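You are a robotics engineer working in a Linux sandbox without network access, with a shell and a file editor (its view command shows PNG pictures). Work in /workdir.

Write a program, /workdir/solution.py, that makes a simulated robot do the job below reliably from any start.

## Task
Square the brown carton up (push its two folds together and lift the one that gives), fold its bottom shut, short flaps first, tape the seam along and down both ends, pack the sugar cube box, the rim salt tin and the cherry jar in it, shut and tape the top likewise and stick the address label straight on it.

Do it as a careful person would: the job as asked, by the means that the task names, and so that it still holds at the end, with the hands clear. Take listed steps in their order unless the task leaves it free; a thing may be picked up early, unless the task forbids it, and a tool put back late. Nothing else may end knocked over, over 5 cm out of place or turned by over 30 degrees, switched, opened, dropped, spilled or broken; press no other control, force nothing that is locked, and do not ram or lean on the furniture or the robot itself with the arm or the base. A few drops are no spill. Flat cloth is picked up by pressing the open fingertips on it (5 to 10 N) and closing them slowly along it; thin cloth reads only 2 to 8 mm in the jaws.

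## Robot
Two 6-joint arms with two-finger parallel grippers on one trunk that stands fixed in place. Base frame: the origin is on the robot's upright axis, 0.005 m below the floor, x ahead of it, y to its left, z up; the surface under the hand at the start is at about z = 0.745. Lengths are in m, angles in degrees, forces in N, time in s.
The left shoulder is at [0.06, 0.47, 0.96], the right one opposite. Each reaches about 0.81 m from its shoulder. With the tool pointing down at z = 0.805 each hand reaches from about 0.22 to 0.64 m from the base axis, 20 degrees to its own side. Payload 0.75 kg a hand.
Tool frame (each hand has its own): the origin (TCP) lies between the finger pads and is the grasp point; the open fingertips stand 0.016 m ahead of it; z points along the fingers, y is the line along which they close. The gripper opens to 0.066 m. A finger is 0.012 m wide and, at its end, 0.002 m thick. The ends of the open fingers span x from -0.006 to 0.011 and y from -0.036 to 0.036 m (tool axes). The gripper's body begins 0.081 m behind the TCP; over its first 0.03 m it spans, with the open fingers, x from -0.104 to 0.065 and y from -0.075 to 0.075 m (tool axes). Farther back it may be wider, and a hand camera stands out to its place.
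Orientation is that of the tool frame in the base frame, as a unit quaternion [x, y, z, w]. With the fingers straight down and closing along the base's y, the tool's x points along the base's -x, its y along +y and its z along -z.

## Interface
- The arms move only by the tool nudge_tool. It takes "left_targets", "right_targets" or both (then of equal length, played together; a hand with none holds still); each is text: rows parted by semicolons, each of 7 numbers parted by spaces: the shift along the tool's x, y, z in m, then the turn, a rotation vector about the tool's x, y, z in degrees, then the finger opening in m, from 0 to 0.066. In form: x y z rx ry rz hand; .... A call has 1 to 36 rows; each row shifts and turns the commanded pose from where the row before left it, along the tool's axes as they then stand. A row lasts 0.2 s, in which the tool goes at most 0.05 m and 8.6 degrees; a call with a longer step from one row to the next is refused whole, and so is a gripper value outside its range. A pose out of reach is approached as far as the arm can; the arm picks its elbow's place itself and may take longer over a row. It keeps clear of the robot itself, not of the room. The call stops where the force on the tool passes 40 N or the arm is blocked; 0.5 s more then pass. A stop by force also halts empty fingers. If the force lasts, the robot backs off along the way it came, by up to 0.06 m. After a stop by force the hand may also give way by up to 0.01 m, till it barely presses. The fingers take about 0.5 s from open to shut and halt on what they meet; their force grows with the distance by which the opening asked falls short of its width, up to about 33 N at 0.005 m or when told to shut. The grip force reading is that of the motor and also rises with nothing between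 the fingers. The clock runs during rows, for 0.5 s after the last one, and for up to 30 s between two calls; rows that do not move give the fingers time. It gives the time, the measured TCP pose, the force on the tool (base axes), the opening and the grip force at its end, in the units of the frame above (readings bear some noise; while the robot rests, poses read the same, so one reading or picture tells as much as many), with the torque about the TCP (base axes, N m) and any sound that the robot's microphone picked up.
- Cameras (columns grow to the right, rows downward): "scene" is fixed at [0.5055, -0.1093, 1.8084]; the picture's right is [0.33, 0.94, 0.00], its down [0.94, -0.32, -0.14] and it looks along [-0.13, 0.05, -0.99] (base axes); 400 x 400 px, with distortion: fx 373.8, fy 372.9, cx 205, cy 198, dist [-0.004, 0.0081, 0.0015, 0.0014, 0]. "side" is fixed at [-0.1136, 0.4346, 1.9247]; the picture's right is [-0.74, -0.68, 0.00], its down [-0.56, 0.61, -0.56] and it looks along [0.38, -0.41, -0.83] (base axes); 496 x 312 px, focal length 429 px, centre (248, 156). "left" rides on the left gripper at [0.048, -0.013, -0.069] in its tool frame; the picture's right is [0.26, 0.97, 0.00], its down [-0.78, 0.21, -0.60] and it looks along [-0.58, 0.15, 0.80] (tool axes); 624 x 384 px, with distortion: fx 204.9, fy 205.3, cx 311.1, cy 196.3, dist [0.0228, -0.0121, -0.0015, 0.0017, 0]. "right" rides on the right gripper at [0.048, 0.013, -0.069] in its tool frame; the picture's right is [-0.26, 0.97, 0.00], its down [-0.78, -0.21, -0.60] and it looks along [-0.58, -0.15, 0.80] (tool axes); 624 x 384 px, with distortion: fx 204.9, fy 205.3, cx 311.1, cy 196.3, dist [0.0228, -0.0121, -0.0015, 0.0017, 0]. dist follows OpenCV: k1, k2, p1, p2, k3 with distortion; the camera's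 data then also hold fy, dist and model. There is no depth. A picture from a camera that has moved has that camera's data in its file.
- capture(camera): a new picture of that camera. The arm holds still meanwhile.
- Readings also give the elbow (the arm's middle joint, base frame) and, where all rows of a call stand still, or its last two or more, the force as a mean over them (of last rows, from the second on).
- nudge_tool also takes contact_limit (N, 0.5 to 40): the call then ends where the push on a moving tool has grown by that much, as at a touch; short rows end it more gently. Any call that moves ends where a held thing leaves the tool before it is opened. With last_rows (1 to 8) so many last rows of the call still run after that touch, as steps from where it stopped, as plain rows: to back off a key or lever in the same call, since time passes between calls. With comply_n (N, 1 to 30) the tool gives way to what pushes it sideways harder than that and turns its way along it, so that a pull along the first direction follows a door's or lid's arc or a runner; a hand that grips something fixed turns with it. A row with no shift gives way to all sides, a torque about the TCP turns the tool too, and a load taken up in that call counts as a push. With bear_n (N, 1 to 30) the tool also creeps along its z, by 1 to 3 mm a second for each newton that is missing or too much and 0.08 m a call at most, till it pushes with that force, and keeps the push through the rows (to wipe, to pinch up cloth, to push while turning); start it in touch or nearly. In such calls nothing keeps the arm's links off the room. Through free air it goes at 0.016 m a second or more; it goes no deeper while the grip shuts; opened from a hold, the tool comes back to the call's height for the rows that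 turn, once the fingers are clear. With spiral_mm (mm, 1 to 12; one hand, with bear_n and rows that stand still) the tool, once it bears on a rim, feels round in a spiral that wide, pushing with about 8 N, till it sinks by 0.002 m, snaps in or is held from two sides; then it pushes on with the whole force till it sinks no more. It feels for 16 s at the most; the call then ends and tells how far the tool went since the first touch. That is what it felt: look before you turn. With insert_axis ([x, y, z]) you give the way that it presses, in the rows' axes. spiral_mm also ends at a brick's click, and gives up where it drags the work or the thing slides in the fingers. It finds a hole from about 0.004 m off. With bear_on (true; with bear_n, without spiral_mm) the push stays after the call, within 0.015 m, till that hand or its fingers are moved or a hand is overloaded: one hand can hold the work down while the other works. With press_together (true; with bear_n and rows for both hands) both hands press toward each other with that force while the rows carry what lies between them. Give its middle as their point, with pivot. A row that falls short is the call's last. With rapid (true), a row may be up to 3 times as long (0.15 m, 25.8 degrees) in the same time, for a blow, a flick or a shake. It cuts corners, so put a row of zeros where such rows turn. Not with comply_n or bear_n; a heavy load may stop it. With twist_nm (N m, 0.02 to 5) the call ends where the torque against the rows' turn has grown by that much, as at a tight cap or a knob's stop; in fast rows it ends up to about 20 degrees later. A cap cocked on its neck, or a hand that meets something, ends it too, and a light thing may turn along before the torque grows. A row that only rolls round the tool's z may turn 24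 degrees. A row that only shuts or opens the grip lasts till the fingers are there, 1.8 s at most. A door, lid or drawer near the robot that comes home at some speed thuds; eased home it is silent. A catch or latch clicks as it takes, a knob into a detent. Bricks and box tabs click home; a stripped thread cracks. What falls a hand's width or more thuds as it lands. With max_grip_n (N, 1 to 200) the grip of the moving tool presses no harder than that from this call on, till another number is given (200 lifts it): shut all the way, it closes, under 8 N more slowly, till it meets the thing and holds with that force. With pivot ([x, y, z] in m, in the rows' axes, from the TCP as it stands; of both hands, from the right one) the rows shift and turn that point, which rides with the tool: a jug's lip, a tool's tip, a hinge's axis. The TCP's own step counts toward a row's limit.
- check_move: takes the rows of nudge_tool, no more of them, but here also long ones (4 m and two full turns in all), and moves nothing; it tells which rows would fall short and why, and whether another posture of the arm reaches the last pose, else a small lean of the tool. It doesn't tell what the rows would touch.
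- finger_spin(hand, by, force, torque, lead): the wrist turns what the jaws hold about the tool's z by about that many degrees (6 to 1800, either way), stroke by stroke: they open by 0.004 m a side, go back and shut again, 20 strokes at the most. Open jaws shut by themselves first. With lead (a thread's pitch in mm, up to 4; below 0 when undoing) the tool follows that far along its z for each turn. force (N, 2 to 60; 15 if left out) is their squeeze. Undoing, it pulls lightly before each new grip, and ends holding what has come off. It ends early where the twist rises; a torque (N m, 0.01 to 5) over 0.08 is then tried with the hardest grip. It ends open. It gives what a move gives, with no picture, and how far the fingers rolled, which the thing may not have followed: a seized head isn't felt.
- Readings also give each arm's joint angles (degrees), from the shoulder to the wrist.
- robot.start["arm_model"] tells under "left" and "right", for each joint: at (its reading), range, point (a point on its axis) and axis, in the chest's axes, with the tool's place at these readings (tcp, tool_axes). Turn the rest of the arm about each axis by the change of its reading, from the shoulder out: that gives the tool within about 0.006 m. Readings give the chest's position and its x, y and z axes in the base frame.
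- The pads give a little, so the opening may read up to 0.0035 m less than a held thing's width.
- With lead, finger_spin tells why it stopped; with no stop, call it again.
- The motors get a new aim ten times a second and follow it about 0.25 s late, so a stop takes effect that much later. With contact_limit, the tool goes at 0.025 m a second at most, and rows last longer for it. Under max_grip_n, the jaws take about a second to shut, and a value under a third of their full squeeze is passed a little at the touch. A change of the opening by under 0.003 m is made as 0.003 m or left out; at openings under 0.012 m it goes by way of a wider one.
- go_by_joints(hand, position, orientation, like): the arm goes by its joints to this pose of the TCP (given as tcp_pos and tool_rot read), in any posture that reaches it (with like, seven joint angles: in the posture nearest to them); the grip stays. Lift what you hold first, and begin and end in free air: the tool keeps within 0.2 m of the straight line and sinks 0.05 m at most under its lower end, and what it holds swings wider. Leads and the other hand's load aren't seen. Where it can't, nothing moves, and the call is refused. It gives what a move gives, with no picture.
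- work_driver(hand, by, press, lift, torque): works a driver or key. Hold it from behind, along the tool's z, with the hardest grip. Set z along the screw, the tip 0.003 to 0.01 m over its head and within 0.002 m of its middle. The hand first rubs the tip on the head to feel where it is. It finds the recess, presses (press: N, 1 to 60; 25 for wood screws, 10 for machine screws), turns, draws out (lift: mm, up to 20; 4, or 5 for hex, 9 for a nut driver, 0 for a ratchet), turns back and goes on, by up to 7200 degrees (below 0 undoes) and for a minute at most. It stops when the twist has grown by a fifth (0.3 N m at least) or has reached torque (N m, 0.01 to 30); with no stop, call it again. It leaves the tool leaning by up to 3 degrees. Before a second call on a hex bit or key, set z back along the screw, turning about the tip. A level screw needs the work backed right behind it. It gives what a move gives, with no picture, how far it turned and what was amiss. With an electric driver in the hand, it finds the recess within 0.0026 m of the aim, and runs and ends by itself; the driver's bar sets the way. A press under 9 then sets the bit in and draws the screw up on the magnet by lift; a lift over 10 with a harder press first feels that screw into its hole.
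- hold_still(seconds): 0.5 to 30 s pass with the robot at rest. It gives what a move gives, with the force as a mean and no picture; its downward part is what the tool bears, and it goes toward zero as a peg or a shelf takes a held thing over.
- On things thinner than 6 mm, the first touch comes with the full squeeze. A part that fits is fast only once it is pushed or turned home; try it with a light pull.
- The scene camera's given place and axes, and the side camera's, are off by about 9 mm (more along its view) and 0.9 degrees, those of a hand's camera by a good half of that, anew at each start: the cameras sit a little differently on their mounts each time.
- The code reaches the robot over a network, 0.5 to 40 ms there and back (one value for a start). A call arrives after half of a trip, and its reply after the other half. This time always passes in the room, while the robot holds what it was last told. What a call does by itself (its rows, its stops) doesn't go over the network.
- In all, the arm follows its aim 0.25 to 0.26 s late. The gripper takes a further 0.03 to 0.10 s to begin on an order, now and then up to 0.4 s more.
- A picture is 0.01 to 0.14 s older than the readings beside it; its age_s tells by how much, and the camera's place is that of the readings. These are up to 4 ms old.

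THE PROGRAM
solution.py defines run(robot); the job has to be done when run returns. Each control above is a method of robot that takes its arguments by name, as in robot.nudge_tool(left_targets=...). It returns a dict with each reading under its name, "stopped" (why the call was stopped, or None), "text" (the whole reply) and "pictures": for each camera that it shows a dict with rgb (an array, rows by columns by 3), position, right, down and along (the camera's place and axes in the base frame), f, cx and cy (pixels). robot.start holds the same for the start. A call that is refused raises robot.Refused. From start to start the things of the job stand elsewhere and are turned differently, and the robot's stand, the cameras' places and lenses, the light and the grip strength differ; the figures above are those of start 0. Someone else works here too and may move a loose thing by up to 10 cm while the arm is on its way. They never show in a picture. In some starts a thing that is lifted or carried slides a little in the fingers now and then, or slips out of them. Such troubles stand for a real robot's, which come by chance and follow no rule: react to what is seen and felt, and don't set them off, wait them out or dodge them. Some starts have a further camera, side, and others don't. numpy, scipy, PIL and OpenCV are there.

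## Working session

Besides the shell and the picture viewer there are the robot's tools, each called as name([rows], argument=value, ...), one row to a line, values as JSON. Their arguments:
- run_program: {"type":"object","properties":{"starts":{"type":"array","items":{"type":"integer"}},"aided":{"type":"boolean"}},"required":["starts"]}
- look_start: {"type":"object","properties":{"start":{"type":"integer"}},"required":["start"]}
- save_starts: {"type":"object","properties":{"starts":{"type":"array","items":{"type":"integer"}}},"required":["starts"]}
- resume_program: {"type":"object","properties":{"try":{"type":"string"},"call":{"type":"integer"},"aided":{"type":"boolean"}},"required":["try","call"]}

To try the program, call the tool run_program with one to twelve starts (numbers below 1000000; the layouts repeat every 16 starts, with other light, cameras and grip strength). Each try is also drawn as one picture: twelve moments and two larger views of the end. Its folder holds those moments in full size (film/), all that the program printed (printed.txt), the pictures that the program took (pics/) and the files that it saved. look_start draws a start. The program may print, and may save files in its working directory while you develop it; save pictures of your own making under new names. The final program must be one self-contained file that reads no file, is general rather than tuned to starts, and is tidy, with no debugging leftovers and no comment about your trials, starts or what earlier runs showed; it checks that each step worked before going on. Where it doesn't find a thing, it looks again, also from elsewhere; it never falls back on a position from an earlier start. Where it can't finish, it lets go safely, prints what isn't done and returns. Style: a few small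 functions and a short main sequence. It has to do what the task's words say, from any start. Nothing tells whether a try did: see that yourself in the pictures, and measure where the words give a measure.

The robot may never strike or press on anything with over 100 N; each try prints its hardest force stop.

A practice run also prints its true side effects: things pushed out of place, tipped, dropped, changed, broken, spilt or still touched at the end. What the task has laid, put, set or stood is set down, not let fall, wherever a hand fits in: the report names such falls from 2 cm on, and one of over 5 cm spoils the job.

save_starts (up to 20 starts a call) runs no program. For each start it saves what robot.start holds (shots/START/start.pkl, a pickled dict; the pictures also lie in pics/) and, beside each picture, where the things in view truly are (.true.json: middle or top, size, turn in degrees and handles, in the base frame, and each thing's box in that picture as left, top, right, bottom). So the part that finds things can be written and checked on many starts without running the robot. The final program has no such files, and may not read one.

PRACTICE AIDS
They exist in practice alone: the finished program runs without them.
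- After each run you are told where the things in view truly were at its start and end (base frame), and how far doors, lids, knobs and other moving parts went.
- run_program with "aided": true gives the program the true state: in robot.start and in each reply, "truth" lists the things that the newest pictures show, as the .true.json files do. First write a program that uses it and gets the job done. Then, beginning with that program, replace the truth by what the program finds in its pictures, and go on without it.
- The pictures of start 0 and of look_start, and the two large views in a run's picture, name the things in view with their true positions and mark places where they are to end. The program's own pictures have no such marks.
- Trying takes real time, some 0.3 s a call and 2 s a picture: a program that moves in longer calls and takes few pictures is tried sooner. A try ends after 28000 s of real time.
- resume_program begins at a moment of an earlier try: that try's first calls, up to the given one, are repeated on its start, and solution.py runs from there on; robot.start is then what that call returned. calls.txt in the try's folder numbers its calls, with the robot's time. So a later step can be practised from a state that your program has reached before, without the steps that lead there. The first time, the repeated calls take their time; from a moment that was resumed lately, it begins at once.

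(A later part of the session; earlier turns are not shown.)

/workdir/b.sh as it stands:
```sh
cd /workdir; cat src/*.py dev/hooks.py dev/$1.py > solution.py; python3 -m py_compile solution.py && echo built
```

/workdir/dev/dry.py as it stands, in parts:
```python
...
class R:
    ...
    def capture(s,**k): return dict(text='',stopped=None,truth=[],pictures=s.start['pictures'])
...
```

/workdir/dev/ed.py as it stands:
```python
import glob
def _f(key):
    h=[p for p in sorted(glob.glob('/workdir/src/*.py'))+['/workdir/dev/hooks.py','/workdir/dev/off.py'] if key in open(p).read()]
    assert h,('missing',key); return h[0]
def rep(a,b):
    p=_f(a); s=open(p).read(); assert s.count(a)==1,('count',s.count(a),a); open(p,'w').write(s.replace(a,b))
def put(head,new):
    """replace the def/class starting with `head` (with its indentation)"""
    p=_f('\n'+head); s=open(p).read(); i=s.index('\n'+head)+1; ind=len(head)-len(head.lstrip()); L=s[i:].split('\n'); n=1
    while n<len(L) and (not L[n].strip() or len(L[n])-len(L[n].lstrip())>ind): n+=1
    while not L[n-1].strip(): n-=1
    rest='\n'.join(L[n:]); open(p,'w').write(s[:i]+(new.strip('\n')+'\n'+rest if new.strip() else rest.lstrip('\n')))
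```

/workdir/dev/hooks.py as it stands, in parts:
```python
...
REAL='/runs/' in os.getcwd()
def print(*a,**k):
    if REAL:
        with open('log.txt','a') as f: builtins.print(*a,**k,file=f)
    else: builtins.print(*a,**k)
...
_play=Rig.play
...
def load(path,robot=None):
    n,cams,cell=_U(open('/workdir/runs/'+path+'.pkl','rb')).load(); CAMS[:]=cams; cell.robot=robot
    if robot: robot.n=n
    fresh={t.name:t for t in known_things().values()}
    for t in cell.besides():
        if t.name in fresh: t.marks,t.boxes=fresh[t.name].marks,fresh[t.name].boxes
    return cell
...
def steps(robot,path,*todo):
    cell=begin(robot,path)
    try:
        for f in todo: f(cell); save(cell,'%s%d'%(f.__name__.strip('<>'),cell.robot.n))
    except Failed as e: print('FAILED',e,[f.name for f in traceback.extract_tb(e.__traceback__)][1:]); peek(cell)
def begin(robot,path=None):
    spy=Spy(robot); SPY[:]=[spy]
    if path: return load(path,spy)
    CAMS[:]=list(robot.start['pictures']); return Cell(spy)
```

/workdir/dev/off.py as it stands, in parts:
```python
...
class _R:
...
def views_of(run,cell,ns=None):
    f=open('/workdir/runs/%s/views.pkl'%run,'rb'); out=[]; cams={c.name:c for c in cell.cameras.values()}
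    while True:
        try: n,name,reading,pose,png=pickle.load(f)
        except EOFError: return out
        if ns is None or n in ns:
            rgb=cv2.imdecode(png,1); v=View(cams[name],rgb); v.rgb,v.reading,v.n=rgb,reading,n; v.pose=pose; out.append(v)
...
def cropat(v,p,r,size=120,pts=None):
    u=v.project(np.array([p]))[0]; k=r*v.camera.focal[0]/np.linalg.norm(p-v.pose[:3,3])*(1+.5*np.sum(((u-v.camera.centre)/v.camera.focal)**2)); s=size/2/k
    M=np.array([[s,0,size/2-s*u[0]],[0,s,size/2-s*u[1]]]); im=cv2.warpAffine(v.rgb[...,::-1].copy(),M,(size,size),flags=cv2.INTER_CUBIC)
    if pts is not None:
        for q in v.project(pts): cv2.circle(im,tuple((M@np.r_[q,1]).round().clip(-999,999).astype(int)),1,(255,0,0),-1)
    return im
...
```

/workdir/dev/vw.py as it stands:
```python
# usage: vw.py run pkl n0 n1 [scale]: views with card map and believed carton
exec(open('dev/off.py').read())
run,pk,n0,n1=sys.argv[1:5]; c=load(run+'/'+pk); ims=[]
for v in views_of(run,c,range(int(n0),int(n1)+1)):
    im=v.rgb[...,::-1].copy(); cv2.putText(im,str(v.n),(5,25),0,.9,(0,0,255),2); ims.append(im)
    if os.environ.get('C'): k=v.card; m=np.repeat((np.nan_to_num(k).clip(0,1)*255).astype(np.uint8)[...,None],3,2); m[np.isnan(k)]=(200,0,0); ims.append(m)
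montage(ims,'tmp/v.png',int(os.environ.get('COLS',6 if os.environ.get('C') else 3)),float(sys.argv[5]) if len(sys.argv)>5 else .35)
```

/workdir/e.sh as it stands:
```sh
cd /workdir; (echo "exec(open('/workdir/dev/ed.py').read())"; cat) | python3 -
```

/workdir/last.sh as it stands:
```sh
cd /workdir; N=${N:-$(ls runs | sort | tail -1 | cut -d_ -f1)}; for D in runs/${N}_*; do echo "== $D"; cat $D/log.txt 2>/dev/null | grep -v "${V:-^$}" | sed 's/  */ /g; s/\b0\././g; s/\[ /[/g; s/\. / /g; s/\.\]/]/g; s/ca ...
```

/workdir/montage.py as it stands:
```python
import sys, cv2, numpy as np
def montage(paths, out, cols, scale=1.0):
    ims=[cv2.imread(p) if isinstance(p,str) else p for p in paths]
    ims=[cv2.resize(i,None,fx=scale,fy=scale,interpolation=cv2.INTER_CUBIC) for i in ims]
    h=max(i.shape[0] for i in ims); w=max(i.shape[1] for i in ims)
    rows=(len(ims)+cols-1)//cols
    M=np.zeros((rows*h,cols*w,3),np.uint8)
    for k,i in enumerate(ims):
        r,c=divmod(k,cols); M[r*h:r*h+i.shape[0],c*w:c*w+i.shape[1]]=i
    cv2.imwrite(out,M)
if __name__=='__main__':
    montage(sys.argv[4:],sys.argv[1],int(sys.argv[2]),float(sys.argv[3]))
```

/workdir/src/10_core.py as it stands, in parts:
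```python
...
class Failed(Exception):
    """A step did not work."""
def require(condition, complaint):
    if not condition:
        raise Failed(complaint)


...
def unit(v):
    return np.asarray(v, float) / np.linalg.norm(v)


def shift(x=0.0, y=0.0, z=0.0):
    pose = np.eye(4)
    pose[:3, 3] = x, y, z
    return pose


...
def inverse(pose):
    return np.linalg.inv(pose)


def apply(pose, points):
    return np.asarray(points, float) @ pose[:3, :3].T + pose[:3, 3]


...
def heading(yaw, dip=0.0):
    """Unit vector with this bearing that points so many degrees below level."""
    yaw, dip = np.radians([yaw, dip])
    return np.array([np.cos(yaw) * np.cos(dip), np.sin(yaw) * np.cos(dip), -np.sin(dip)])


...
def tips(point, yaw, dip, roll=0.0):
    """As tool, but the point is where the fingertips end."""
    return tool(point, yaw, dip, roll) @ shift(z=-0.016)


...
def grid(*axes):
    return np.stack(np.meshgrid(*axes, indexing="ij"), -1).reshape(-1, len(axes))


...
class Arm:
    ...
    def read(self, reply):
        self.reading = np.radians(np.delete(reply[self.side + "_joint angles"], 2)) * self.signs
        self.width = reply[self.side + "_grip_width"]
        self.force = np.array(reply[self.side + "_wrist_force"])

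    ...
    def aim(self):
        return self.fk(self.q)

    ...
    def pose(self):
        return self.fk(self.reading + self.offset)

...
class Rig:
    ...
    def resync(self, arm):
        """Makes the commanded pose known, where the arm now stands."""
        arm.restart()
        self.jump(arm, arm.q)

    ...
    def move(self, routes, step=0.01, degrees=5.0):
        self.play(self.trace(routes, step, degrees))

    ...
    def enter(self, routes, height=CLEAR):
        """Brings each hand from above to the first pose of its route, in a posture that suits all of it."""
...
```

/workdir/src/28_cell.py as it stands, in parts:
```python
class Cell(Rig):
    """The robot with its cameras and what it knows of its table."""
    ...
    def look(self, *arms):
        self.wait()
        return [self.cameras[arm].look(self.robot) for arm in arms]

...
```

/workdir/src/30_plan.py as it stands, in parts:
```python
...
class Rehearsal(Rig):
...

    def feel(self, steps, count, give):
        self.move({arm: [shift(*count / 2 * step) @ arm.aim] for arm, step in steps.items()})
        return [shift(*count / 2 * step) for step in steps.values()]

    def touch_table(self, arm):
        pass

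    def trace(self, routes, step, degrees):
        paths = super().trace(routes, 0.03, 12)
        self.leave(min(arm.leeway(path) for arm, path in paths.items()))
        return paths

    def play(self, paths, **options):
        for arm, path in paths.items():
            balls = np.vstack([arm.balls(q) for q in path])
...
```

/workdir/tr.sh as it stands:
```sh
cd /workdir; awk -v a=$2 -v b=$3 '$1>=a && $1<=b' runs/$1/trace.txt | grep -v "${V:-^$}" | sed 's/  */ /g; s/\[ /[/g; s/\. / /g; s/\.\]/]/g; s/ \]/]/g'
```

resume_program(try="058_start9", call=37, aided=true)

```text
start 9: the program ran to its end; ended at 187 s after 90 calls; force stops 1, the hardest at 40 N; side effects: gift carton right is still touched; gift carton left is still touched; picture: runs/060_start9/film.png
truly, at the start (base frame, m): brown carton middle [0.25, -0.17, 0.741], turned -92.0 degrees; sugar cube box middle [0.351, 0.035, 0.756], turned -36.0 degrees; brown carton inside top [0.201, -0.169, 0.828], turned -92.0 degrees; rim salt tin middle [0.323, 0.247, 0.756], turned 69.0 degrees; cherry jar middle [0.349, 0.159, 0.769], turned 45.0 degrees; address label middle [0.489, 0.055, 0.814], turned -91.0 degrees; label feeder middle [0.515, 0.055, 0.777], turned -91.0 degrees; brown carton left top flap middle [0.346, -0.138, 0.748], turned to 0.0 degrees (shut 90.0, open 0.0); brown carton left wall middle [0.251, -0.135, 0.748], turned to 2.0 degrees (shut 90.0, open 0.0); brown carton front top flap middle [0.349, -0.173, 0.741], turned to 0.0 degrees (shut 90.0, open 0.0); brown carton left bottom flap middle [0.156, -0.133, 0.748], turned to 0.0 degrees (shut 90.0, open 0.0); brown carton back top flap middle [0.344, -0.343, 0.751], turned to 0.0 degrees (shut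 90.0, open 0.0); brown carton back wall middle [0.245, -0.34, 0.751], turned to 178.0 degrees (shut 90.0, open 0.0); brown carton front bottom flap middle [0.151, -0.168, 0.741], turned to 0.0 degrees (shut 90.0, open 0.0); brown carton back bottom flap middle [0.147, -0.337, 0.751], turned to 0.0 degrees (shut 90.0, open 0.0)
truly, at the end (base frame, m): brown carton middle [0.344, -0.176, 0.776], turned -73.0 degrees; sugar cube box middle [0.351, 0.035, 0.756], turned -36.0 degrees; brown carton inside top [0.289, -0.167, 0.859], turned -73.0 degrees; rim salt tin middle [0.323, 0.247, 0.756], turned 69.0 degrees; cherry jar middle [0.349, 0.159, 0.769], turned 45.0 degrees; address label middle [0.489, 0.055, 0.814], turned -91.0 degrees; brown carton left wall middle [0.333, -0.142, 0.772], turned to 2.0 degrees (shut 90.0, open 0.0); brown carton right wall middle [0.402, -0.363, 0.84], turned to 2.0 degrees (shut 90.0, open 0.0); brown carton left bottom flap middle [0.243, -0.17, 0.772], turned to 0.0 degrees (shut 90.0, open 0.0); brown carton left top flap middle [0.424, -0.114, 0.772], turned to 0.0 degrees (shut 90.0, open 0.0); brown carton back wall middle [0.391, -0.328, 0.836], turned to 178.0 degrees (shut 90.0, open 0.0); brown carton right bottom flap middle [0.311, -0.391, 0.84], turned to -0.0 degrees (shut 90.0, open 0.0); brown carton right top flap middle [0.492, -0.334, 0.84], turned to -0.0 degrees (shut 90.0, open 0.0); brown carton front bottom flap middle [0.25, -0.206, 0.776], turned to 0.0 degrees (shut 90.0, open 0.0); brown carton front top flap middle [0.438, -0.147, 0.776], turned to 0.0 degrees (shut 90.0, open 0.0); brown carton back bottom flap middle [0.297, -0.358, 0.836], turned to 0.0 degrees (shut 90.0, open 0.0)
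truly, parts that move: brown carton left top flap turns from 90 (shut) to 0 (open) degrees: 0 at the start, 0 to 0 on the way, 0 at the end; brown carton left wall turns from 90 (shut) to 0 (open) degrees: 2 at the start, 2 to 2 on the way, 2 at the end; brown carton front top flap turns from 90 (shut) to 0 (open) degrees: 0 at the start, 0 to 0 on the way, 0 at the end; brown carton left bottom flap turns from 90 (shut) to 0 (open) degrees: 0 at the start, 0 to 0 on the way, 0 at the end; brown carton back top flap turns from 90 (shut) to 0 (open) degrees: 0 at the start, 0 to 0 on the way, 0 at the end; brown carton back wall turns from 90 (shut) to 0 (open) degrees: 178 at the start, 178 to 178 on the way, 178 at the end; brown carton front bottom flap turns from 90 (shut) to 0 (open) degrees: 0 at the start, 0 to 0 on the way, 0 at the end; brown carton back bottom flap turns from 90 (shut) to 0 (open) degrees: 0 at the start, 0 to 0 on the way, 0 at the end
```

```bash
cd /workdir && sh last.sh; V='rise\|enter\|swing' sh tr.sh 060_start9 58 100
```

```text
== runs/060_start9
 plan free_the_gun 1s room 12 [(.421 -.629 -11) 0]
 spot gun .80 (.322 -.630 -11) [4 2] -1
 spot gun .81 (.424 -.631 -11) [5 1] 0
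SAVED free_gun49 @ 49 t 69 real 24
#58 LOC (.251 -.170 -1) moved (.000 .001 0) skew 0 hits [159] err [-1  1] yaw -.8 th 2 fl 0 ? 0 0 | 0 0 0 0
 plan lift_fold 0s room 15 [(.360 -.180 15) 0 80 0]
 plan slide_flat 1s room 12 [(.251 -.170 -1) (.360 -.180 15) .035 80 0 0]
 touch l 5.1 touch r .5#93 LOC (.347 -.185 18) moved (-.014 -.002 3) skew 0 hits [213] err [  1] yaw -1.0 th 2 fl 0 ? 0 0 | 0 0 0 0
SAVED lay_out93 @ 93 t 141 real 100
#102 LOC (.348 -.184 18) moved (.002 .001 -0) skew 0 hits [204] err [-1 -1 1] yaw -.6 th 2 fl 0 ? 0 0 | 0 0 0 0
 plan lift_fold 0s room 15 [(.348 -.184 18) 0 80 0]
 plan bend_it 1s room 15 [(.380 -.230 15)]
 touch l -3.2 touch r 3.7 #125 nudge_tool stopped in row 31 (right hand): the force on the tool passed its limit at 40 N (the readings are from after the stop); the commanded pose is now the measured one 
FAILED a move was cut short ['square_up', 'lift_fold', 'move', 'play', 'play']
#127 err [-1 9 36] yaw -.6 th 2 fl 0 0 0 0 | 0 0 0 0
63 meet_folds l[291 -36 764] e[1.7 -1.5 1.9] f[-2 3 5] w30.0 r[282 -481 762] e[1.9 -0 -0.4] f[0 0 8] w49.6
64 feel l[291 -35 762] e[1.6 -1.2 1.2] f[-3 5 5] w30.0
65 feel l[291 -36 761] e[1.8 -1.5 1.5] f[-3 4 4] w30.0
66 feel l[291 -35 760] e[1.6 -1.2 1.8] f[-4 6 4] w30.0
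67 feel l[291 -36 760] e[2 -1.8 3.1] f[-2 3 4] w30.0
68 feel r[282 -481 760] e[1.9 -0.2 -0.9] f[-1 0 6] w49.6
69 feel r[282 -481 759] e[2 -0.2 -0.4] f[0 0 10] w49.6
70 feel r[282 -481 758] e[1.7 -0.1 -0.8] f[0 1 8] w49.6
71 feel r[282 -481 757] e[2.1 -0.2 -0.4] f[-1 2 7] w49.6
72 feel r[282 -481 756] e[2.2 -0.3 -0.4] f[-2 1 11] w50.0
73 feel r[282 -481 756] e[2.2 -0.7 0.8] f[-6 2 13] w50.0
74 meet_folds l[290 -38 753] e[0.8 0.2 -4.4] f[-9 19 3] w30.0 r[279 -471 758] e[-1.3 1.4 0.2] f[10 -3 -10] w49.6
75 feel l[289 -39 753] e[0.2 0.1 -4.5] f[-7 16 4] w30.0 r[278 -470 758] e[-1.8 1.2 0.1] f[9 -3 -9] w49.6
76 feel l[290 -40 753] e[0.7 0.1 -4] f[-10 20 2] w30.0 r[278 -469 758] e[-1.8 1.3 0.1] f[7 -2 -10] w49.6
77 feel l[290 -42 753] e[0.6 -0.6 -4.1] f[-10 20 4] w30.0 r[278 -469 758] e[-1.8 0.7 0.1] f[9 -3 -10] w49.6
78 feel l[289 -44 753] e[-0.3 -1.7 -4.1] f[-10 20 3] w30.0 r[278 -468 758] e[-1.8 0.8 0.1] f[7 -3 -9] w49.6
79 feel l[289 -44 753] e[0 -0.7 -4.2] f[-10 21 5] w30.0 r[279 -467 758] e[-1.5 0.5 0.1] f[8 -3 -9] w49.6
80 feel l[289 -44 752] e[0.1 0.1 -5.2] f[-10 23 3] w30.0 r[279 -467 758] e[-0.9 0 0] f[7 -4 -6] w50.0
81 feel l[289 -44 752] e[0.3 1.3 -4.8] f[-10 23 4] w30.0 r[279 -467 758] e[-0.9 -1 0] f[6 -5 -9] w50.0
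83 slide_flat l[363 -47 753] e[2.1 1.6 -5] f[-16 27 4] w30.0 r[472 -457 758] e[2.3 -1.9 0.2] f[-13 -1 4] w50.0
84 slide_flat r[476 -473 760] e[1.3 -0.4 0.6] f[-13 2 2] w49.6
```

```bash
cd /workdir && sh e.sh <<'E'
rep("    try: _play(s,paths,**o)\n","""            with open('joints.pkl','ab') as f: pickle.dump([(s.robot.n,a.side,a.goal,a.reading,a.drift,a.force,a.offset,a.load[0],a.push) for a in paths],f)
    try: _play(s,paths,**o)
""")
E
V='rise\|enter\|swing' sh tr.sh 060_start9 120 127; cat > dev/r2.py <<'E'
def run(robot):
    cell=begin(robot,'060_start9/lay_out93'); L,R=cell.arms; F=cell.carton.pose
    cell.enter({L:[F@tips((.055,.125,.012),-90,80)],R:[F@tips((.055,-.295,.02),90,80)]}); cell.look(L,R)
    cell.move({L:[F@tips((.055,.085,.02),-90,100)],R:[F@tips((.055,-.265,.024),90,115)]}); cell.look(L,R)
    cell.move({L:[F@tips((.055,.135,.012),-90,55)],R:[F@tips((.055,-.305,.015),90,55)]}); cell.look(L,R)
    rng=np.random.default_rng(0)
    for i in range(24):
        r=lambda:rng.uniform(-1,1)
        cell.move({L:[F@tips((.05*r(),.17+.05*r(),.14+.04*r()),-90+30*r(),65+15*r(),30*r())],R:[F@tips((.05*r(),-.2+.1*r(),.14+.04*r()),60+30*r(),65+15*r(),30*r())]})
E
sh b.sh r2
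```

```text
120 feel l[309 -61 757] e[0.3 -0.6 -0.3] f[-11 23 3] w30.0 r[437 -468 754] e[-1.9 0.3 -4.5] f[13 -3 -8] w49.6
121 feel l[309 -62 756] e[0.5 -0.6 -0.8] f[-11 23 4] w30.0 r[436 -467 754] e[-1.6 0 -4.5] f[12 -2 -8] w49.6
122 feel l[309 -63 757] e[-0.2 -0.7 0.1] f[-11 24 3] w30.0 r[436 -466 754] e[-1.3 0.6 -4.1] f[13 -3 -9] w49.6
123 feel l[309 -63 757] e[-0.2 -0.4 -0.4] f[-2 5 5] w30.0 r[437 -466 754] e[-0.8 -0.8 -3.8] f[14 -6 -7] w50.0
124 feel l[309 -63 757] e[-0.5 0.6 -0.4] f[-9 19 5] w30.0 r[437 -466 754] e[-0.2 -1.8 -3.9] f[14 -5 -8] w50.0
126 lift_fold r[429 -450 871] e[0.6 -0.3 -0.2] f[-1 -1 2] w49.6
built
```

resume_program(try="060_start9", call=93)

```text
start 9: the program crashed; ended at 154 s after 7 calls; force stops 0; side effects: none; picture: runs/061_start9/film.png
truly, at the start (base frame, m): brown carton middle [0.25, -0.17, 0.741], turned -92.0 degrees; sugar cube box middle [0.351, 0.035, 0.756], turned -36.0 degrees; brown carton inside top [0.201, -0.169, 0.828], turned -92.0 degrees; rim salt tin middle [0.323, 0.247, 0.756], turned 69.0 degrees; cherry jar middle [0.349, 0.159, 0.769], turned 45.0 degrees; address label middle [0.489, 0.055, 0.814], turned -91.0 degrees; label feeder middle [0.515, 0.055, 0.777], turned -91.0 degrees; brown carton left top flap middle [0.346, -0.138, 0.748], turned to 0.0 degrees (shut 90.0, open 0.0); brown carton left wall middle [0.251, -0.135, 0.748], turned to 2.0 degrees (shut 90.0, open 0.0); brown carton front top flap middle [0.349, -0.173, 0.741], turned to 0.0 degrees (shut 90.0, open 0.0); brown carton left bottom flap middle [0.156, -0.133, 0.748], turned to 0.0 degrees (shut 90.0, open 0.0); brown carton back top flap middle [0.344, -0.343, 0.751], turned to 0.0 degrees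 (shut 90.0, open 0.0); brown carton back wall middle [0.245, -0.34, 0.751], turned to 178.0 degrees (shut 90.0, open 0.0); brown carton front bottom flap middle [0.151, -0.168, 0.741], turned to 0.0 degrees (shut 90.0, open 0.0); brown carton back bottom flap middle [0.147, -0.337, 0.751], turned to 0.0 degrees (shut 90.0, open 0.0)
truly, at the end (base frame, m): brown carton middle [0.347, -0.185, 0.741], turned -73.0 degrees; sugar cube box middle [0.351, 0.035, 0.756], turned -36.0 degrees; brown carton inside top [0.3, -0.2, 0.828], turned -73.0 degrees; rim salt tin middle [0.323, 0.247, 0.756], turned 69.0 degrees; cherry jar middle [0.349, 0.159, 0.769], turned 45.0 degrees; address label middle [0.489, 0.055, 0.814], turned -91.0 degrees; brown carton left top flap middle [0.427, -0.123, 0.748], turned to 0.0 degrees (shut 90.0, open 0.0); brown carton right top flap middle [0.5, -0.352, 0.744], turned to -0.0 degrees (shut 90.0, open 0.0); brown carton left wall middle [0.337, -0.152, 0.748], turned to 2.0 degrees (shut 90.0, open 0.0); brown carton right wall middle [0.409, -0.381, 0.744], turned to 2.0 degrees (shut 90.0, open 0.0); brown carton front top flap middle [0.442, -0.155, 0.741], turned to 0.0 degrees (shut 90.0, open 0.0); brown carton back top flap middle [0.493, -0.317, 0.751], turned to 0.0 degrees (shut 90.0, open 0.0); brown carton back wall middle [0.398, -0.347, 0.751], turned to 178.0 degrees (shut 90.0, open 0.0); brown carton left bottom flap middle [0.246, -0.18, 0.748], turned to 0.0 degrees (shut 90.0, open 0.0); brown carton right bottom flap middle [0.318, -0.409, 0.744], turned to -0.0 degrees (shut 90.0, open 0.0); red tape gun middle [0.419, -0.632, 0.768], turned -11.0 degrees
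truly, parts that move: brown carton left top flap turns from 90 (shut) to 0 (open) degrees: 0 at the start, 0 to 0 on the way, 0 at the end; brown carton left wall turns from 90 (shut) to 0 (open) degrees: 2 at the start, 2 to 2 on the way, 2 at the end; brown carton front top flap turns from 90 (shut) to 0 (open) degrees: 0 at the start, 0 to 0 on the way, 0 at the end; brown carton left bottom flap turns from 90 (shut) to 0 (open) degrees: 0 at the start, 0 to 0 on the way, 0 at the end; brown carton back top flap turns from 90 (shut) to 0 (open) degrees: 0 at the start, 0 to 0 on the way, 0 at the end; brown carton back wall turns from 90 (shut) to 0 (open) degrees: 178 at the start, 178 to 178 on the way, 178 at the end; brown carton front bottom flap turns from 90 (shut) to 0 (open) degrees: 0 at the start, 0 to 0 on the way, 0 at the end; brown carton back bottom flap turns from 90 (shut) to 0 (open) degrees: 0 at the start, 0 to 0 on the way, 0 at the end
Traceback (most recent call last):
  File "solution.py", line 1538, in run
    cell.move({L:[F@tips((.055,.085,.02),-90,100)],R:[F@tips((.055,-.265,.024),90,115)]}); cell.look(L,R)
    ~~~~~~~~~^^^^^^^^^^^^^^^^^^^^^^^^^^^^^^^^^^^^^^^^^^^^^^^^^^^^^^^^^^^^^^^^^^^^^^^^^^^^
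  File "solution.py", line 350, in move
    self.play(self.trace(routes, step, degrees))
              ~~~~~~~~~~^^^^^^^^^^^^^^^^^^^^^^^
  File "solution.py", line 346, in trace
    raise Failed("the %s arm does not reach" % arm.side)
<run_path>.Failed: the left arm does not reach
```

```bash
cd /workdir && sh last.sh; ls runs/061*; head -3 runs/060_start9/calls.txt; cp runs/060_start9/lay_out93.pkl runs/061_start9/; COLS=2 python3 dev/vw.py 061_start9 lay_out93 0 999 1
```

```text
== runs/061_start9
calls.txt
film
film.png
joints.pkl
pics
printed.txt
solution.py
trace.txt
views.pkl
1 1.3 s go_by_joints
2 2.0 s go_by_joints
3 3.6 s nudge_tool
```

View /workdir/tmp/v.png

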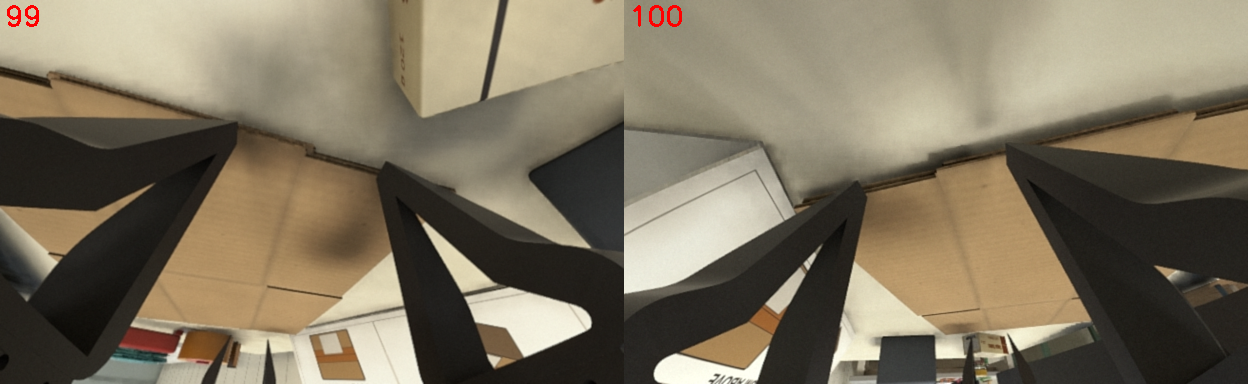

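```bash
cd /workdir && cat > dev/r2.py <<'E'
def go(cell):
    L,R=cell.arms; F=cell.carton.pose
    cell.enter({L:[F@tips((.055,.125,.012),-90,50)],R:[F@tips((.055,-.295,.012),90,50)]}); cell.look(L,R)
    cell.move({L:[F@tips((.055,.125,.06),-90,50)],R:[F@tips((.055,-.298,.012),90,35,0)]}); cell.look(R)
    cell.move({R:[F@tips((.055,-.298,.1),90,55,0)]})
    rng=np.random.default_rng(0)
    for i in range(40):
        r=lambda:rng.uniform(-1,1)
        try: cell.move({L:[F@tips((.05*r(),.17+.05*r(),.16+.04*r()),-90+30*r(),65+15*r(),30*r())],R:[F@tips((.05*r(),-.2+.1*r(),.14+.04*r()),60+30*r(),65+15*r(),30*r())]})
        except Failed: print('x',end='')
def run(robot): go(begin(robot,'060_start9/lay_out93'))
E
cat >> dev/off.py <<'E'
def dryload(path):
    c=load(path,_R()); c.__class__=Dry; c.look=lambda *a:[]; return c
E
cat > d.sh <<'E'
# d.sh rN path : dry-run go(cell)
cd /workdir; python3 -c "
exec(open('dev/off.py').read()); exec(open('dev/$1.py').read()); go(dryload('$2')); print('dry ok')" 2>&1 | tail -${3:-4} && sh b.sh $1
E
sh d.sh r2 060_start9/lay_out93
```

```text
dry ok
built
```

resume_program(try="060_start9", call=93)

```text
start 9: the program ran to its end; ended at 280 s after 51 calls; force stops 0; side effects: none; picture: runs/062_start9/film.png
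truly, at the start (base frame, m): brown carton middle [0.25, -0.17, 0.741], turned -92.0 degrees; sugar cube box middle [0.351, 0.035, 0.756], turned -36.0 degrees; brown carton inside top [0.201, -0.169, 0.828], turned -92.0 degrees; rim salt tin middle [0.323, 0.247, 0.756], turned 69.0 degrees; cherry jar middle [0.349, 0.159, 0.769], turned 45.0 degrees; address label middle [0.489, 0.055, 0.814], turned -91.0 degrees; label feeder middle [0.515, 0.055, 0.777], turned -91.0 degrees; brown carton left top flap middle [0.346, -0.138, 0.748], turned to 0.0 degrees (shut 90.0, open 0.0); brown carton left wall middle [0.251, -0.135, 0.748], turned to 2.0 degrees (shut 90.0, open 0.0); brown carton front top flap middle [0.349, -0.173, 0.741], turned to 0.0 degrees (shut 90.0, open 0.0); brown carton left bottom flap middle [0.156, -0.133, 0.748], turned to 0.0 degrees (shut 90.0, open 0.0); brown carton back top flap middle [0.344, -0.343, 0.751], turned to 0.0 degrees (shut 90.0, open 0.0); brown carton back wall middle [0.245, -0.34, 0.751], turned to 178.0 degrees (shut 90.0, open 0.0); brown carton front bottom flap middle [0.151, -0.168, 0.741], turned to 0.0 degrees (shut 90.0, open 0.0); brown carton back bottom flap middle [0.147, -0.337, 0.751], turned to 0.0 degrees (shut 90.0, open 0.0)
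truly, at the end (base frame, m): brown carton middle [0.347, -0.185, 0.741], turned -73.0 degrees; sugar cube box middle [0.351, 0.035, 0.756], turned -36.0 degrees; brown carton inside top [0.3, -0.2, 0.828], turned -73.0 degrees; rim salt tin middle [0.323, 0.247, 0.756], turned 69.0 degrees; cherry jar middle [0.349, 0.159, 0.769], turned 45.0 degrees; address label middle [0.489, 0.055, 0.814], turned -91.0 degrees; brown carton back bottom flap middle [0.304, -0.377, 0.751], turned to 0.0 degrees (shut 90.0, open 0.0); brown carton back wall middle [0.398, -0.347, 0.751], turned to 178.0 degrees (shut 90.0, open 0.0); brown carton left wall middle [0.337, -0.152, 0.748], turned to 2.0 degrees (shut 90.0, open 0.0); brown carton back top flap middle [0.493, -0.317, 0.751], turned to 0.0 degrees (shut 90.0, open 0.0); brown carton right top flap middle [0.5, -0.352, 0.744], turned to -0.0 degrees (shut 90.0, open 0.0); brown carton front bottom flap middle [0.253, -0.215, 0.741], turned to 0.0 degrees (shut 90.0, open 0.0); brown carton left bottom flap middle [0.246, -0.18, 0.748], turned to 0.0 degrees (shut 90.0, open 0.0); brown carton left top flap middle [0.427, -0.123, 0.748], turned to 0.0 degrees (shut 90.0, open 0.0); label feeder middle [0.515, 0.055, 0.777], turned -91.0 degrees; brown carton front top flap middle [0.442, -0.155, 0.741], turned to 0.0 degrees (shut 90.0, open 0.0)
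truly, parts that move: brown carton left top flap turns from 90 (shut) to 0 (open) degrees: 0 at the start, 0 to 0 on the way, 0 at the end; brown carton left wall turns from 90 (shut) to 0 (open) degrees: 2 at the start, 2 to 2 on the way, 2 at the end; brown carton front top flap turns from 90 (shut) to 0 (open) degrees: 0 at the start, 0 to 0 on the way, 0 at the end; brown carton left bottom flap turns from 90 (shut) to 0 (open) degrees: 0 at the start, 0 to 0 on the way, 0 at the end; brown carton back top flap turns from 90 (shut) to 0 (open) degrees: 0 at the start, 0 to 0 on the way, 0 at the end; brown carton back wall turns from 90 (shut) to 0 (open) degrees: 178 at the start, 178 to 178 on the way, 178 at the end; brown carton front bottom flap turns from 90 (shut) to 0 (open) degrees: 0 at the start, 0 to 0 on the way, 0 at the end; brown carton back bottom flap turns from 90 (shut) to 0 (open) degrees: 0 at the start, 0 to 0 on the way, 0 at the end
```

```bash
cd /workdir && sh last.sh; cat > tmp/z.py <<'E'
exec(open('dev/off.py').read())
c=load('060_start9/lay_out93'); F=c.carton.pose
vs=views_of('061_start9',c)+views_of('062_start9',c)
montage([cropat(v,apply(F,(.055,.118,.004) if v.camera.name=='left' else (.055,-.288,.009)),.018,400) for v in vs],'tmp/v.png',3)
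E
python3 tmp/z.py; cat > dev/jf.py <<'E'
import pickle,sys,numpy as np
np.set_printoptions(precision=2,suppress=True,linewidth=200)
FR=np.array([0.17, 1.12, 0.55, 0.2, 0.25, 0.2])
for run in sys.argv[1:]:
  f=open('/workdir/runs/%s/joints.pkl'%run,'rb'); D=[]
  try:
    while 1: D+=pickle.load(f)
  except EOFError: pass
  for s in('left','right'):
    e=np.degrees([d[3]-d[2] for d in D if d[1]==s]); dr=np.array([d[4] for d in D if d[1]==s])
    P=[np.polyfit(dr[:,j],e[:,j],1) for j in range(6)]; P=np.array(P)
    print(run,s,'n',len(e),'fric',FR-P[:,0],'bias',P[:,1],'sd',(e-dr*P[:,0]-P[:,1]).std(0))
E
python3 dev/jf.py 062_start9
```

```text
== runs/062_start9
062_start9 left n 44 fric [ 0.13  1.16  0.67 -0.38  0.33 -0.31] bias [ 0.05  0.07  1.18 -0.68 -1.44  0.69] sd [0.1  0.34 0.49 1.08 0.34 1.18]
062_start9 right n 45 fric [0.14 1.07 0.4  0.15 0.25 0.18] bias [ 0.13  0.07  0.09 -0.   -0.18  0.06] sd [0.31 0.2  0.19 0.37 0.21 0.4 ]
```

View /workdir/tmp/v.png

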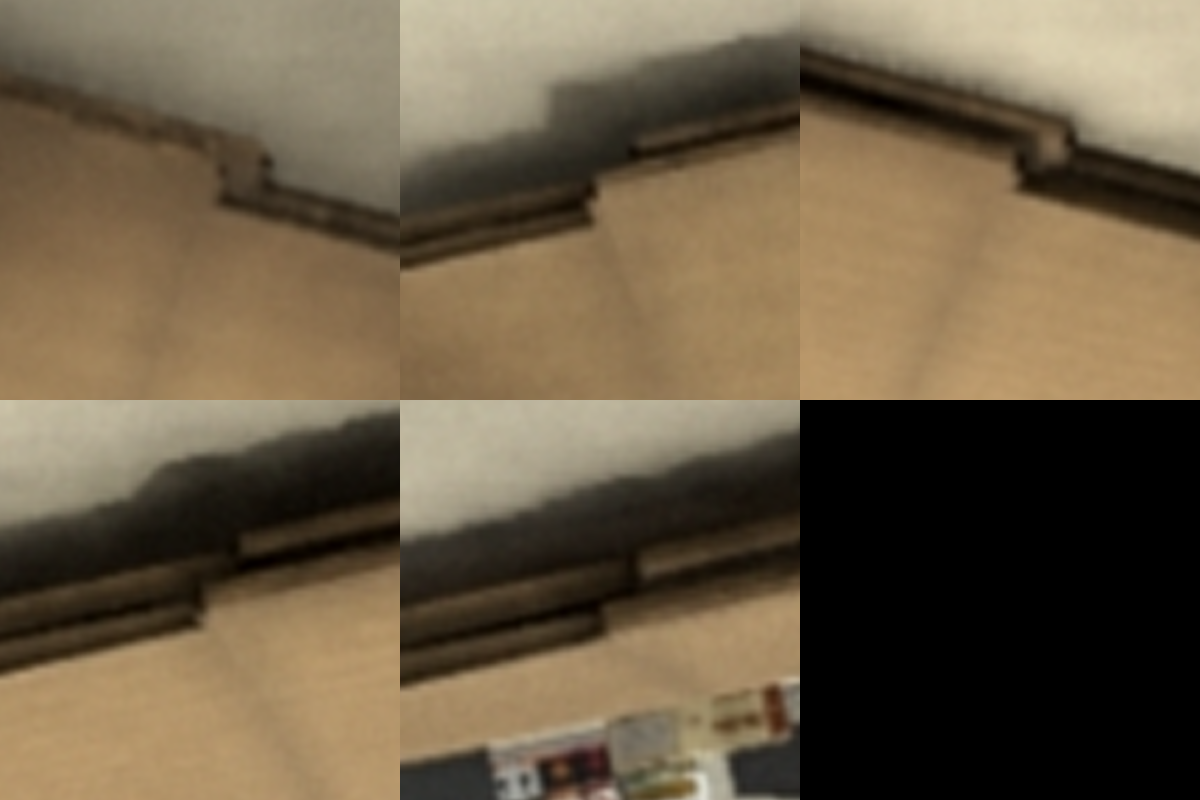

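```bash
cd /workdir && cat > dev/js.py <<'E'
import pickle,sys,numpy as np
f=open('/workdir/runs/%s/joints.pkl'%sys.argv[1],'rb'); D=[]
try:
    while 1: D+=pickle.load(f)
except EOFError: pass
for d in D:
    if d[1][0]==sys.argv[2] and int(sys.argv[3])<=d[0]<=int(sys.argv[4]): print(d[0],'q',*np.degrees(d[2]).round().astype(int),'e',*['%.1f%s'%(e,'+' if r>.5 else '-' if r<-.5 else '~') for e,r in zip(np.degrees(d[3]-d[2]),d[4])])
E
python3 dev/js.py 062_start9 l 0 122; echo; python3 dev/js.py 062_start9 r 0 122; grep -n "commanded\|reach" old/src/10*.py | head
```

```text
94 q -65 18 56 -4 62 5 e -0.3- -0.9- 2.5- 0.3+ -1.4+ -0.3-
95 q -55 6 92 -63 13 75 e 0.1+ -0.3- 1.6+ -6.5- -0.7- 6.8+
97 q -55 44 90 -63 13 75 e 0.3+ 0.7+ -0.4- -3.0- -0.4- 3.2+
101 q -55 38 91 -45 16 57 e 0.2+ 0.6- -0.1+ -0.9+ -0.7+ 0.6-
105 q -58 39 66 -15 64 75 e -0.0- -0.1+ 1.2- -0.3+ -1.5+ 0.4+
106 q -58 44 46 -12 79 41 e 0.1+ -0.3+ 1.5- 0.2+ -1.4+ -0.0-
107 q -65 28 70 4 64 -12 e -0.0- 0.0- 1.2+ 0.0+ -1.6- -0.2-
108 q -60 16 92 -14 51 19 e -0.1+ -0.1- 1.2+ -0.1- -1.5- 0.1+
109 q -65 23 82 -10 63 2 e -0.1- -0.1+ 1.4- 0.0+ -1.5+ 0.4-
110 q -64 29 88 -6 32 18 e 0.1+ 0.2+ 0.8+ -0.3+ -1.0- 0.5+
111 q -61 18 96 -11 46 53 e -0.0+ -0.0- 1.1+ -0.4- -1.1+ 0.2+
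112 q -70 15 102 25 32 -27 e -0.0- 0.6+ 1.1~ 0.6+ -1.4+ -0.8-
113 q -70 13 98 7 46 -36 e -0.1+ -0.1- 0.8- 0.3- -1.1+ -0.5-
114 q -64 24 84 -17 58 17 e 0.1+ -0.1+ 1.3- -0.6- -1.5+ 0.5+
115 q -64 19 91 -6 39 -7 e -0.1- -0.1- 1.3+ 0.0+ -1.3- 0.0-
116 q -58 31 77 -10 58 33 e 0.0+ 0.1+ 0.9- -0.0+ -1.0+ 0.2+
117 q -67 19 104 10 32 -1 e 0.1- 0.2- 0.9+ 0.2+ -1.4- -0.2-
118 q -52 34 66 -27 61 54 e 0.0+ -0.4+ 1.7- -0.6- -1.5+ 0.9+
119 q -64 24 91 15 38 -49 e 0.1- 0.1+ 1.2+ 0.0+ -1.5+ -0.1-
120 q -60 35 72 -4 55 -14 e 0.1+ -0.0+ 1.2- -0.7- -1.4+ 0.6+
121 q -63 22 89 -9 30 29 e 0.0- -0.1- 1.3+ -0.2- -1.7- 0.3+
122 q -56 23 81 -23 58 68 e 0.2+ 0.1+ 1.3- -0.8- -1.3+ 0.8+

94 q 37 -62 128 -1 59 0 e 2.1+ -0.6- -0.0- -2.1- 0.1+ 2.1+
96 q -13 -5 86 34 75 -138 e 0.2- 0.0+ 0.5- -0.2+ -0.4+ -0.1-
97 q -13 48 84 34 75 -138 e -0.2- -0.6+ 0.2- 0.0+ 0.3+ -0.4-
101 q -17 57 74 42 89 -142 e 0.0- -0.2+ -0.2- -0.1+ 0.1+ -0.1-
104 q -12 35 85 30 81 -130 e -0.0+ 0.2- 0.2+ -0.1- -0.2- -0.2+
105 q 14 10 111 17 61 -129 e -0.0+ -0.0- 0.2+ -0.1- -0.1- -0.0+
106 q 3 4 131 27 37 -64 e -0.0- -0.1- 0.3+ 0.5+ -0.3- -0.4+
107 q -1 16 112 29 57 -121 e 0.1- 0.1+ 0.1- -0.1- -0.4+ 0.1-
108 q -7 18 107 33 70 -117 e 0.2- 0.1+ -0.1- 0.0+ -0.2+ -0.0+
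109 q -14 15 111 33 71 -153 e 0.2- -0.1- 0.3+ -0.1- -0.4+ 0.1-
110 q 24 -4 134 19 34 -20 e 0.2+ 0.1~ -0.2- -0.3- -0.4- 0.4+
111 q 3 11 108 27 58 -73 e 0.1- 0.2+ -0.2- -0.1~ -0.2+ 0.1-
112 q 24 19 106 12 54 -56 e 0.1+ -0.0+ 0.0- -0.1- -0.2~ 0.1+
113 q 15 11 118 35 45 -64 e 0.0- 0.1- 0.1+ 0.0+ -0.3- -0.1-
114 q 11 3 113 12 54 -74 e -0.0- -0.2- -0.0- -0.1- -0.1+ 0.0-
115 q -3 15 114 29 48 -84 e 0.3- 0.0+ 0.1- -0.1+ -0.5- 0.3-
116 q 5 14 104 16 60 -108 e 0.0+ 0.1- -0.3- -0.2- 0.2+ 0.2-
117 q -11 9 128 39 56 -112 e 0.2- 0.0- 0.1+ -0.2+ -0.1- 0.3-
118 q 17 -3 129 40 40 -56 e -0.1+ -0.1- -0.1- 0.2- -0.1- -0.4+
119 q 18 14 103 13 64 -78 e 0.0+ 0.3+ -0.2- 0.2- -0.0+ -0.0-
120 q 10 3 127 45 49 -102 e 0.1- -0.0- 0.2+ -0.2+ -0.2- 0.2-
121 q 11 11 115 22 44 -82 e 0.0+ -0.0+ 0.1- 0.3- -0.4- -0.2+
122 q -11 14 123 42 61 -137 e 0.1- 0.1+ 0.4+ 0.3+ -0.3+ -0.1-
238:        """Rows of nudge_tool that take the commanded pose to `order`."""
274:            if self.reply["stopped"] or "out of reach" in self.reply["text"]:
295:        """Makes the commanded pose known again after a call was cut short."""
306:                    raise Failed("the %s arm does not reach" % arm.side)
322:                raise Failed("the %s arm does not reach" % arm.side)
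```

```bash
cd /workdir && sh tr.sh 060_start9 85 108; echo; sh tr.sh 062_start9 85 96; sed -n '50,62p;88,100p' runs/060_start9/calls.txt | tr '\n' ';'; wc -l runs/060_start9/calls.txt
```

```text
85 rise l[358 -36 1155] e[2.2 3.8 -4.9] f[-1 1 -6] w30.0 r[458 -472 1161] e[-1.8 -1.6 1.4] f[3 0 -7] w49.6
86 rise l[358 -36 1160] e[2.3 3.7 0.4] f[-3 6 -11] w65.9 r[458 -472 1161] e[-1.8 -1.6 1.4] f[3 -2 2] w65.9
87 swing l[296 -61 1153] e[-1.9 1.2 -6.6] f[10 -21 9] w65.9
88 swing r[222 -352 1161] e[1.7 -2.5 0.6] f[7 2 7] w65.9
89 enter l[297 -66 1003] e[-2.2 0 -5.6] f[-1 2 3] w65.9 r[228 -343 1007] e[0.5 1.2 -1.6] f[-2 0 3] w65.9
94 rise l[296 -60 1157] e[-1.7 1.5 -3] f[0 1 -8] w65.9 r[218 -351 1161] e[-2.5 -1.2 1.2] f[4 0 -6] w65.9
95 rise l[296 -60 1157] e[-1.7 1.5 -3] f[3 -2 -5] w65.9 r[218 -351 1161] e[-2.5 -1.1 1.2] f[5 1 -5] w65.9
96 swing l[289 -63 1157] e[-0.5 2.3 -2.8] f[9 -17 8] w65.9
97 swing r[209 -356 1160] e[-1.6 -0.5 -0.2] f[6 3 7] w65.9
98 enter l[288 -70 1006] e[-3.1 -1 -3.3] f[1 -3 4] w65.9 r[216 -350 1007] e[-1.7 0.2 -2.5] f[-2 -4 4] w65.9
103 rise l[289 -65 1155] e[-0.2 -0.2 -5.3] f[1 -3 -7] w30.0 r[211 -357 1163] e[-0.2 -1.6 2.7] f[3 5 -6] w49.6
104 swing l[303 -43 1155] e[0.5 1.2 -5] f[9 -19 11] w30.0
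105 swing r[429 -476 1154] e[2.4 1 -2.8] f[-9 3 -6] w49.6
106 enter l[307 -53 776] e[0.4 -0.2 -1] f[-11 21 2] w30.0 r[446 -479 777] e[4.3 -0.3 1] f[-12 2 4] w49.6
107 meet_folds l[307 -54 759] e[-0 -0.4 -3.2] f[-1 2 4] w30.0 r[444 -479 762] e[2 -0 -0.4] f[-4 1 6] w49.6
108 feel l[307 -54 759] e[0 -1.2 -1.9] f[1 -4 4] w30.0

94 rise l[295 -60 1154] e[-2.6 1.7 -6.1] f[1 0 -5] w65.9 r[218 -350 1162] e[-2.3 -0.5 1.9] f[5 1 -6] w65.9
95 swing l[351 -29 1154] e[-0.7 2.3 -5.7] f[10 -13 1] w65.9
96 swing r[480 -454 1157] e[0.4 0.7 -3.1] f[-12 4 -8] w65.9
50 71.3 s nudge_tool;51 73.3 s nudge_tool;52 75.9 s nudge_tool;53 79.4 s nudge_tool;54 81.2 s nudge_tool;55 82.2 s hold_still;56 82.3 s capture;57 82.3 s capture;58 82.4 s capture;59 85.9 s nudge_tool;60 87.9 s nudge_tool;61 92.8 s nudge_tool;62 96.8 s nudge_tool;88 137.8 s nudge_tool;89 139.7 s nudge_tool;90 140.7 s hold_still;91 140.7 s capture;92 140.8 s capture;93 140.9 s capture;94 143.2 s nudge_tool;95 144.0 s nudge_tool;96 144.9 s nudge_tool;97 145.9 s nudge_tool;98 147.6 s nudge_tool;99 148.7 s hold_still;100 148.7 s capture;127 runs/060_start9/calls.txt
```

```bash
cd /workdir && sh e.sh <<'E'
put("    def feel(self, steps, count, give):\n        \"\"\"Moves",'''
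    def feel(self, steps, count, give):
        """Moves hands on by small steps until something holds them back by `give`."""
        least = np.inf
        for _ in range(count):
            self.move({arm: [shift(*step) @ arm.aim] for arm, step in steps.items()})
            lag = sum((arm.aim - arm.pose)[:3, 3] @ unit(step) for arm, step in steps.items())
            least = min(least, lag)
            if lag > least + give:
                return
        raise Failed("the fingers met nothing")
''')
put("    def touch_table(self, arm):\n        \"\"\"",'''
    def touch_table(self, arm):
        """Corrects an arm's height by touching the table."""
        lever = np.linalg.norm((arm.aim[:3, 3] - arm.shoulder)[:2])
        self.feel({arm: -0.004 * lever * Z}, 20, 0.007 * lever)
        corners = apply(arm.pose, grid((-0.006, 0.006), (-arm.grip / 2, arm.grip / 2), [0.016]))
        error = corners[:, 2].min() - self.carton.pose[2, 3]
        require(error < 0.006, "the fingers do not get down to the table")
        arm.shoulder, arm.sent = arm.shoulder - error * Z, shift(z=-error) @ arm.sent
''')
rep("        return [shift(*count / 2 * step) for step in steps.values()]\n","")
rep("shift(*count / 2 * step)","shift(*count / 3 * step)")
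E
cat > dev/r2.py <<'E'
def go(cell):
    L,R=cell.arms; F=cell.carton.pose; x=0
    for a in cell.arms: a.shoulder[2]=.9599; cell.resync(a)
    L.grip,R.grip=.03,.05
    def st(tag):
        if not REAL: return
        cell.robot.capture(camera='scene'); T=cell.robot.T; g=lambda n:(T['brown carton'+n]['centre'][2]-F[2,3])*1e3
        print(tag,*['%s%s lag%.1f f%s'%(a.side[0],(apply(inverse(F)@a.pose,(-.0067,0,.016))[1:]*1e3).round(1),(a.aim-a.pose)[:3,3]@F[:3,1]*1e3,a.force.round()) for a in cell.arms],'th',T['brown carton left wall']['now'],'back %.0f'%g(' back wall'))
    cell.enter({L:[F@tips((x,.133,.025),-90,76)],R:[F@tips((x,-.306,.025),90,80)]})
    cell.move({L:[F@tips((x,.133,.01),-90,76)],R:[F@tips((x,-.306,.007),90,80)]})
    for a in cell.arms: cell.touch_table(a)
    st('touch')
    cell.move({L:[F@tips((x,.133,.0),-90,76)],R:[F@tips((x,-.304,.009),90,80),F@tips((x,-.29,.009),90,80)]},step=.003); st('up')
    cell.feel({R:.0015*F[:3,1]},14,.002); st('met')
    p=apply(inverse(F)@R.aim,(-.0067,0,.016)); h=np.array([x,p[1]+.168,.0035])
    for ang,s in ((6,.001),(7,.003),(8,.006),(9,.009),(10,.012),(12,.012),(20,.008),(30,.006),(45,.006)):
        cell.move({R:[F@tips(h+(.168-s)*heading(-90,-ang),90,80-ang/2)@shift(.0067)]},step=.005); st('a%d s%.0f'%(ang,s*1e3))
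    cell.move({R:[shift(*-.02*F[:3,1])@R.aim,shift(*-.07*F[:3,1])@R.aim]}); st('off')
def run(robot): steps(robot,'060_start9/lay_out93',go)
E
sh d.sh r2 060_start9/lay_out93; python3 -c "
exec(open('dev/off.py').read()); print(Cell(_R(9)).left.shoulder,Cell(_R(9)).right.shoulder)"
```

```text
dry ok
built
[0.06 0.47 0.96] [ 0.06 -0.47  0.96]
```

resume_program(try="060_start9", call=93, aided=true)

```text
start 9: the program ran to its end; ended at 197 s after 57 calls; force stops 0; side effects: none; picture: runs/063_start9/film.png
truly, at the start (base frame, m): brown carton middle [0.25, -0.17, 0.741], turned -92.0 degrees; sugar cube box middle [0.351, 0.035, 0.756], turned -36.0 degrees; brown carton inside top [0.201, -0.169, 0.828], turned -92.0 degrees; rim salt tin middle [0.323, 0.247, 0.756], turned 69.0 degrees; cherry jar middle [0.349, 0.159, 0.769], turned 45.0 degrees; address label middle [0.489, 0.055, 0.814], turned -91.0 degrees; label feeder middle [0.515, 0.055, 0.777], turned -91.0 degrees; brown carton left top flap middle [0.346, -0.138, 0.748], turned to 0.0 degrees (shut 90.0, open 0.0); brown carton left wall middle [0.251, -0.135, 0.748], turned to 2.0 degrees (shut 90.0, open 0.0); brown carton front top flap middle [0.349, -0.173, 0.741], turned to 0.0 degrees (shut 90.0, open 0.0); brown carton left bottom flap middle [0.156, -0.133, 0.748], turned to 0.0 degrees (shut 90.0, open 0.0); brown carton back top flap middle [0.344, -0.343, 0.751], turned to 0.0 degrees (shut 90.0, open 0.0); brown carton back wall middle [0.245, -0.34, 0.751], turned to 178.0 degrees (shut 90.0, open 0.0); brown carton front bottom flap middle [0.151, -0.168, 0.741], turned to 0.0 degrees (shut 90.0, open 0.0); brown carton back bottom flap middle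 [0.147, -0.337, 0.751], turned to 0.0 degrees (shut 90.0, open 0.0)
truly, at the end (base frame, m): brown carton middle [0.345, -0.178, 0.741], turned -72.0 degrees; sugar cube box middle [0.351, 0.035, 0.756], turned -36.0 degrees; brown carton inside top [0.297, -0.193, 0.828], turned -72.0 degrees; rim salt tin middle [0.323, 0.247, 0.756], turned 69.0 degrees; cherry jar middle [0.349, 0.159, 0.769], turned 45.0 degrees; address label middle [0.489, 0.055, 0.814], turned -91.0 degrees; brown carton left wall middle [0.334, -0.145, 0.748], turned to 2.0 degrees (shut 90.0, open 0.0); brown carton left top flap middle [0.424, -0.115, 0.748], turned to 0.0 degrees (shut 90.0, open 0.0); brown carton left bottom flap middle [0.243, -0.174, 0.748], turned to 0.0 degrees (shut 90.0, open 0.0); brown carton front top flap middle [0.439, -0.148, 0.741], turned to -0.0 degrees (shut 90.0, open 0.0); brown carton front bottom flap middle [0.251, -0.208, 0.741], turned to 0.0 degrees (shut 90.0, open 0.0); brown carton right wall middle [0.408, -0.373, 0.744], turned to 2.0 degrees (shut 90.0, open 0.0); red tape gun middle [0.419, -0.632, 0.768], turned -11.0 degrees; brown carton back wall middle [0.397, -0.34, 0.751], turned to 178.0 degrees (shut 90.0, open 0.0); brown carton right bottom flap middle [0.317, -0.402, 0.744], turned to -0.0 degrees (shut 90.0, open 0.0); brown carton right top flap middle [0.498, -0.344, 0.744], turned to -0.0 degrees (shut 90.0, open 0.0)
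truly, parts that move: brown carton left top flap turns from 90 (shut) to 0 (open) degrees: 0 at the start, 0 to 0 on the way, 0 at the end; brown carton left wall turns from 90 (shut) to 0 (open) degrees: 2 at the start, 2 to 2 on the way, 2 at the end; brown carton front top flap turns from 90 (shut) to 0 (open) degrees: 0 at the start, 0 to 0 on the way, -0 at the end; brown carton left bottom flap turns from 90 (shut) to 0 (open) degrees: 0 at the start, 0 to 0 on the way, 0 at the end; brown carton back top flap turns from 90 (shut) to 0 (open) degrees: 0 at the start, 0 to 0 on the way, 0 at the end; brown carton back wall turns from 90 (shut) to 0 (open) degrees: 178 at the start, 178 to 178 on the way, 178 at the end; brown carton front bottom flap turns from 90 (shut) to 0 (open) degrees: 0 at the start, 0 to 0 on the way, 0 at the end; brown carton back bottom flap turns from 90 (shut) to 0 (open) degrees: 0 at the start, 0 to 0 on the way, 0 at the end
```

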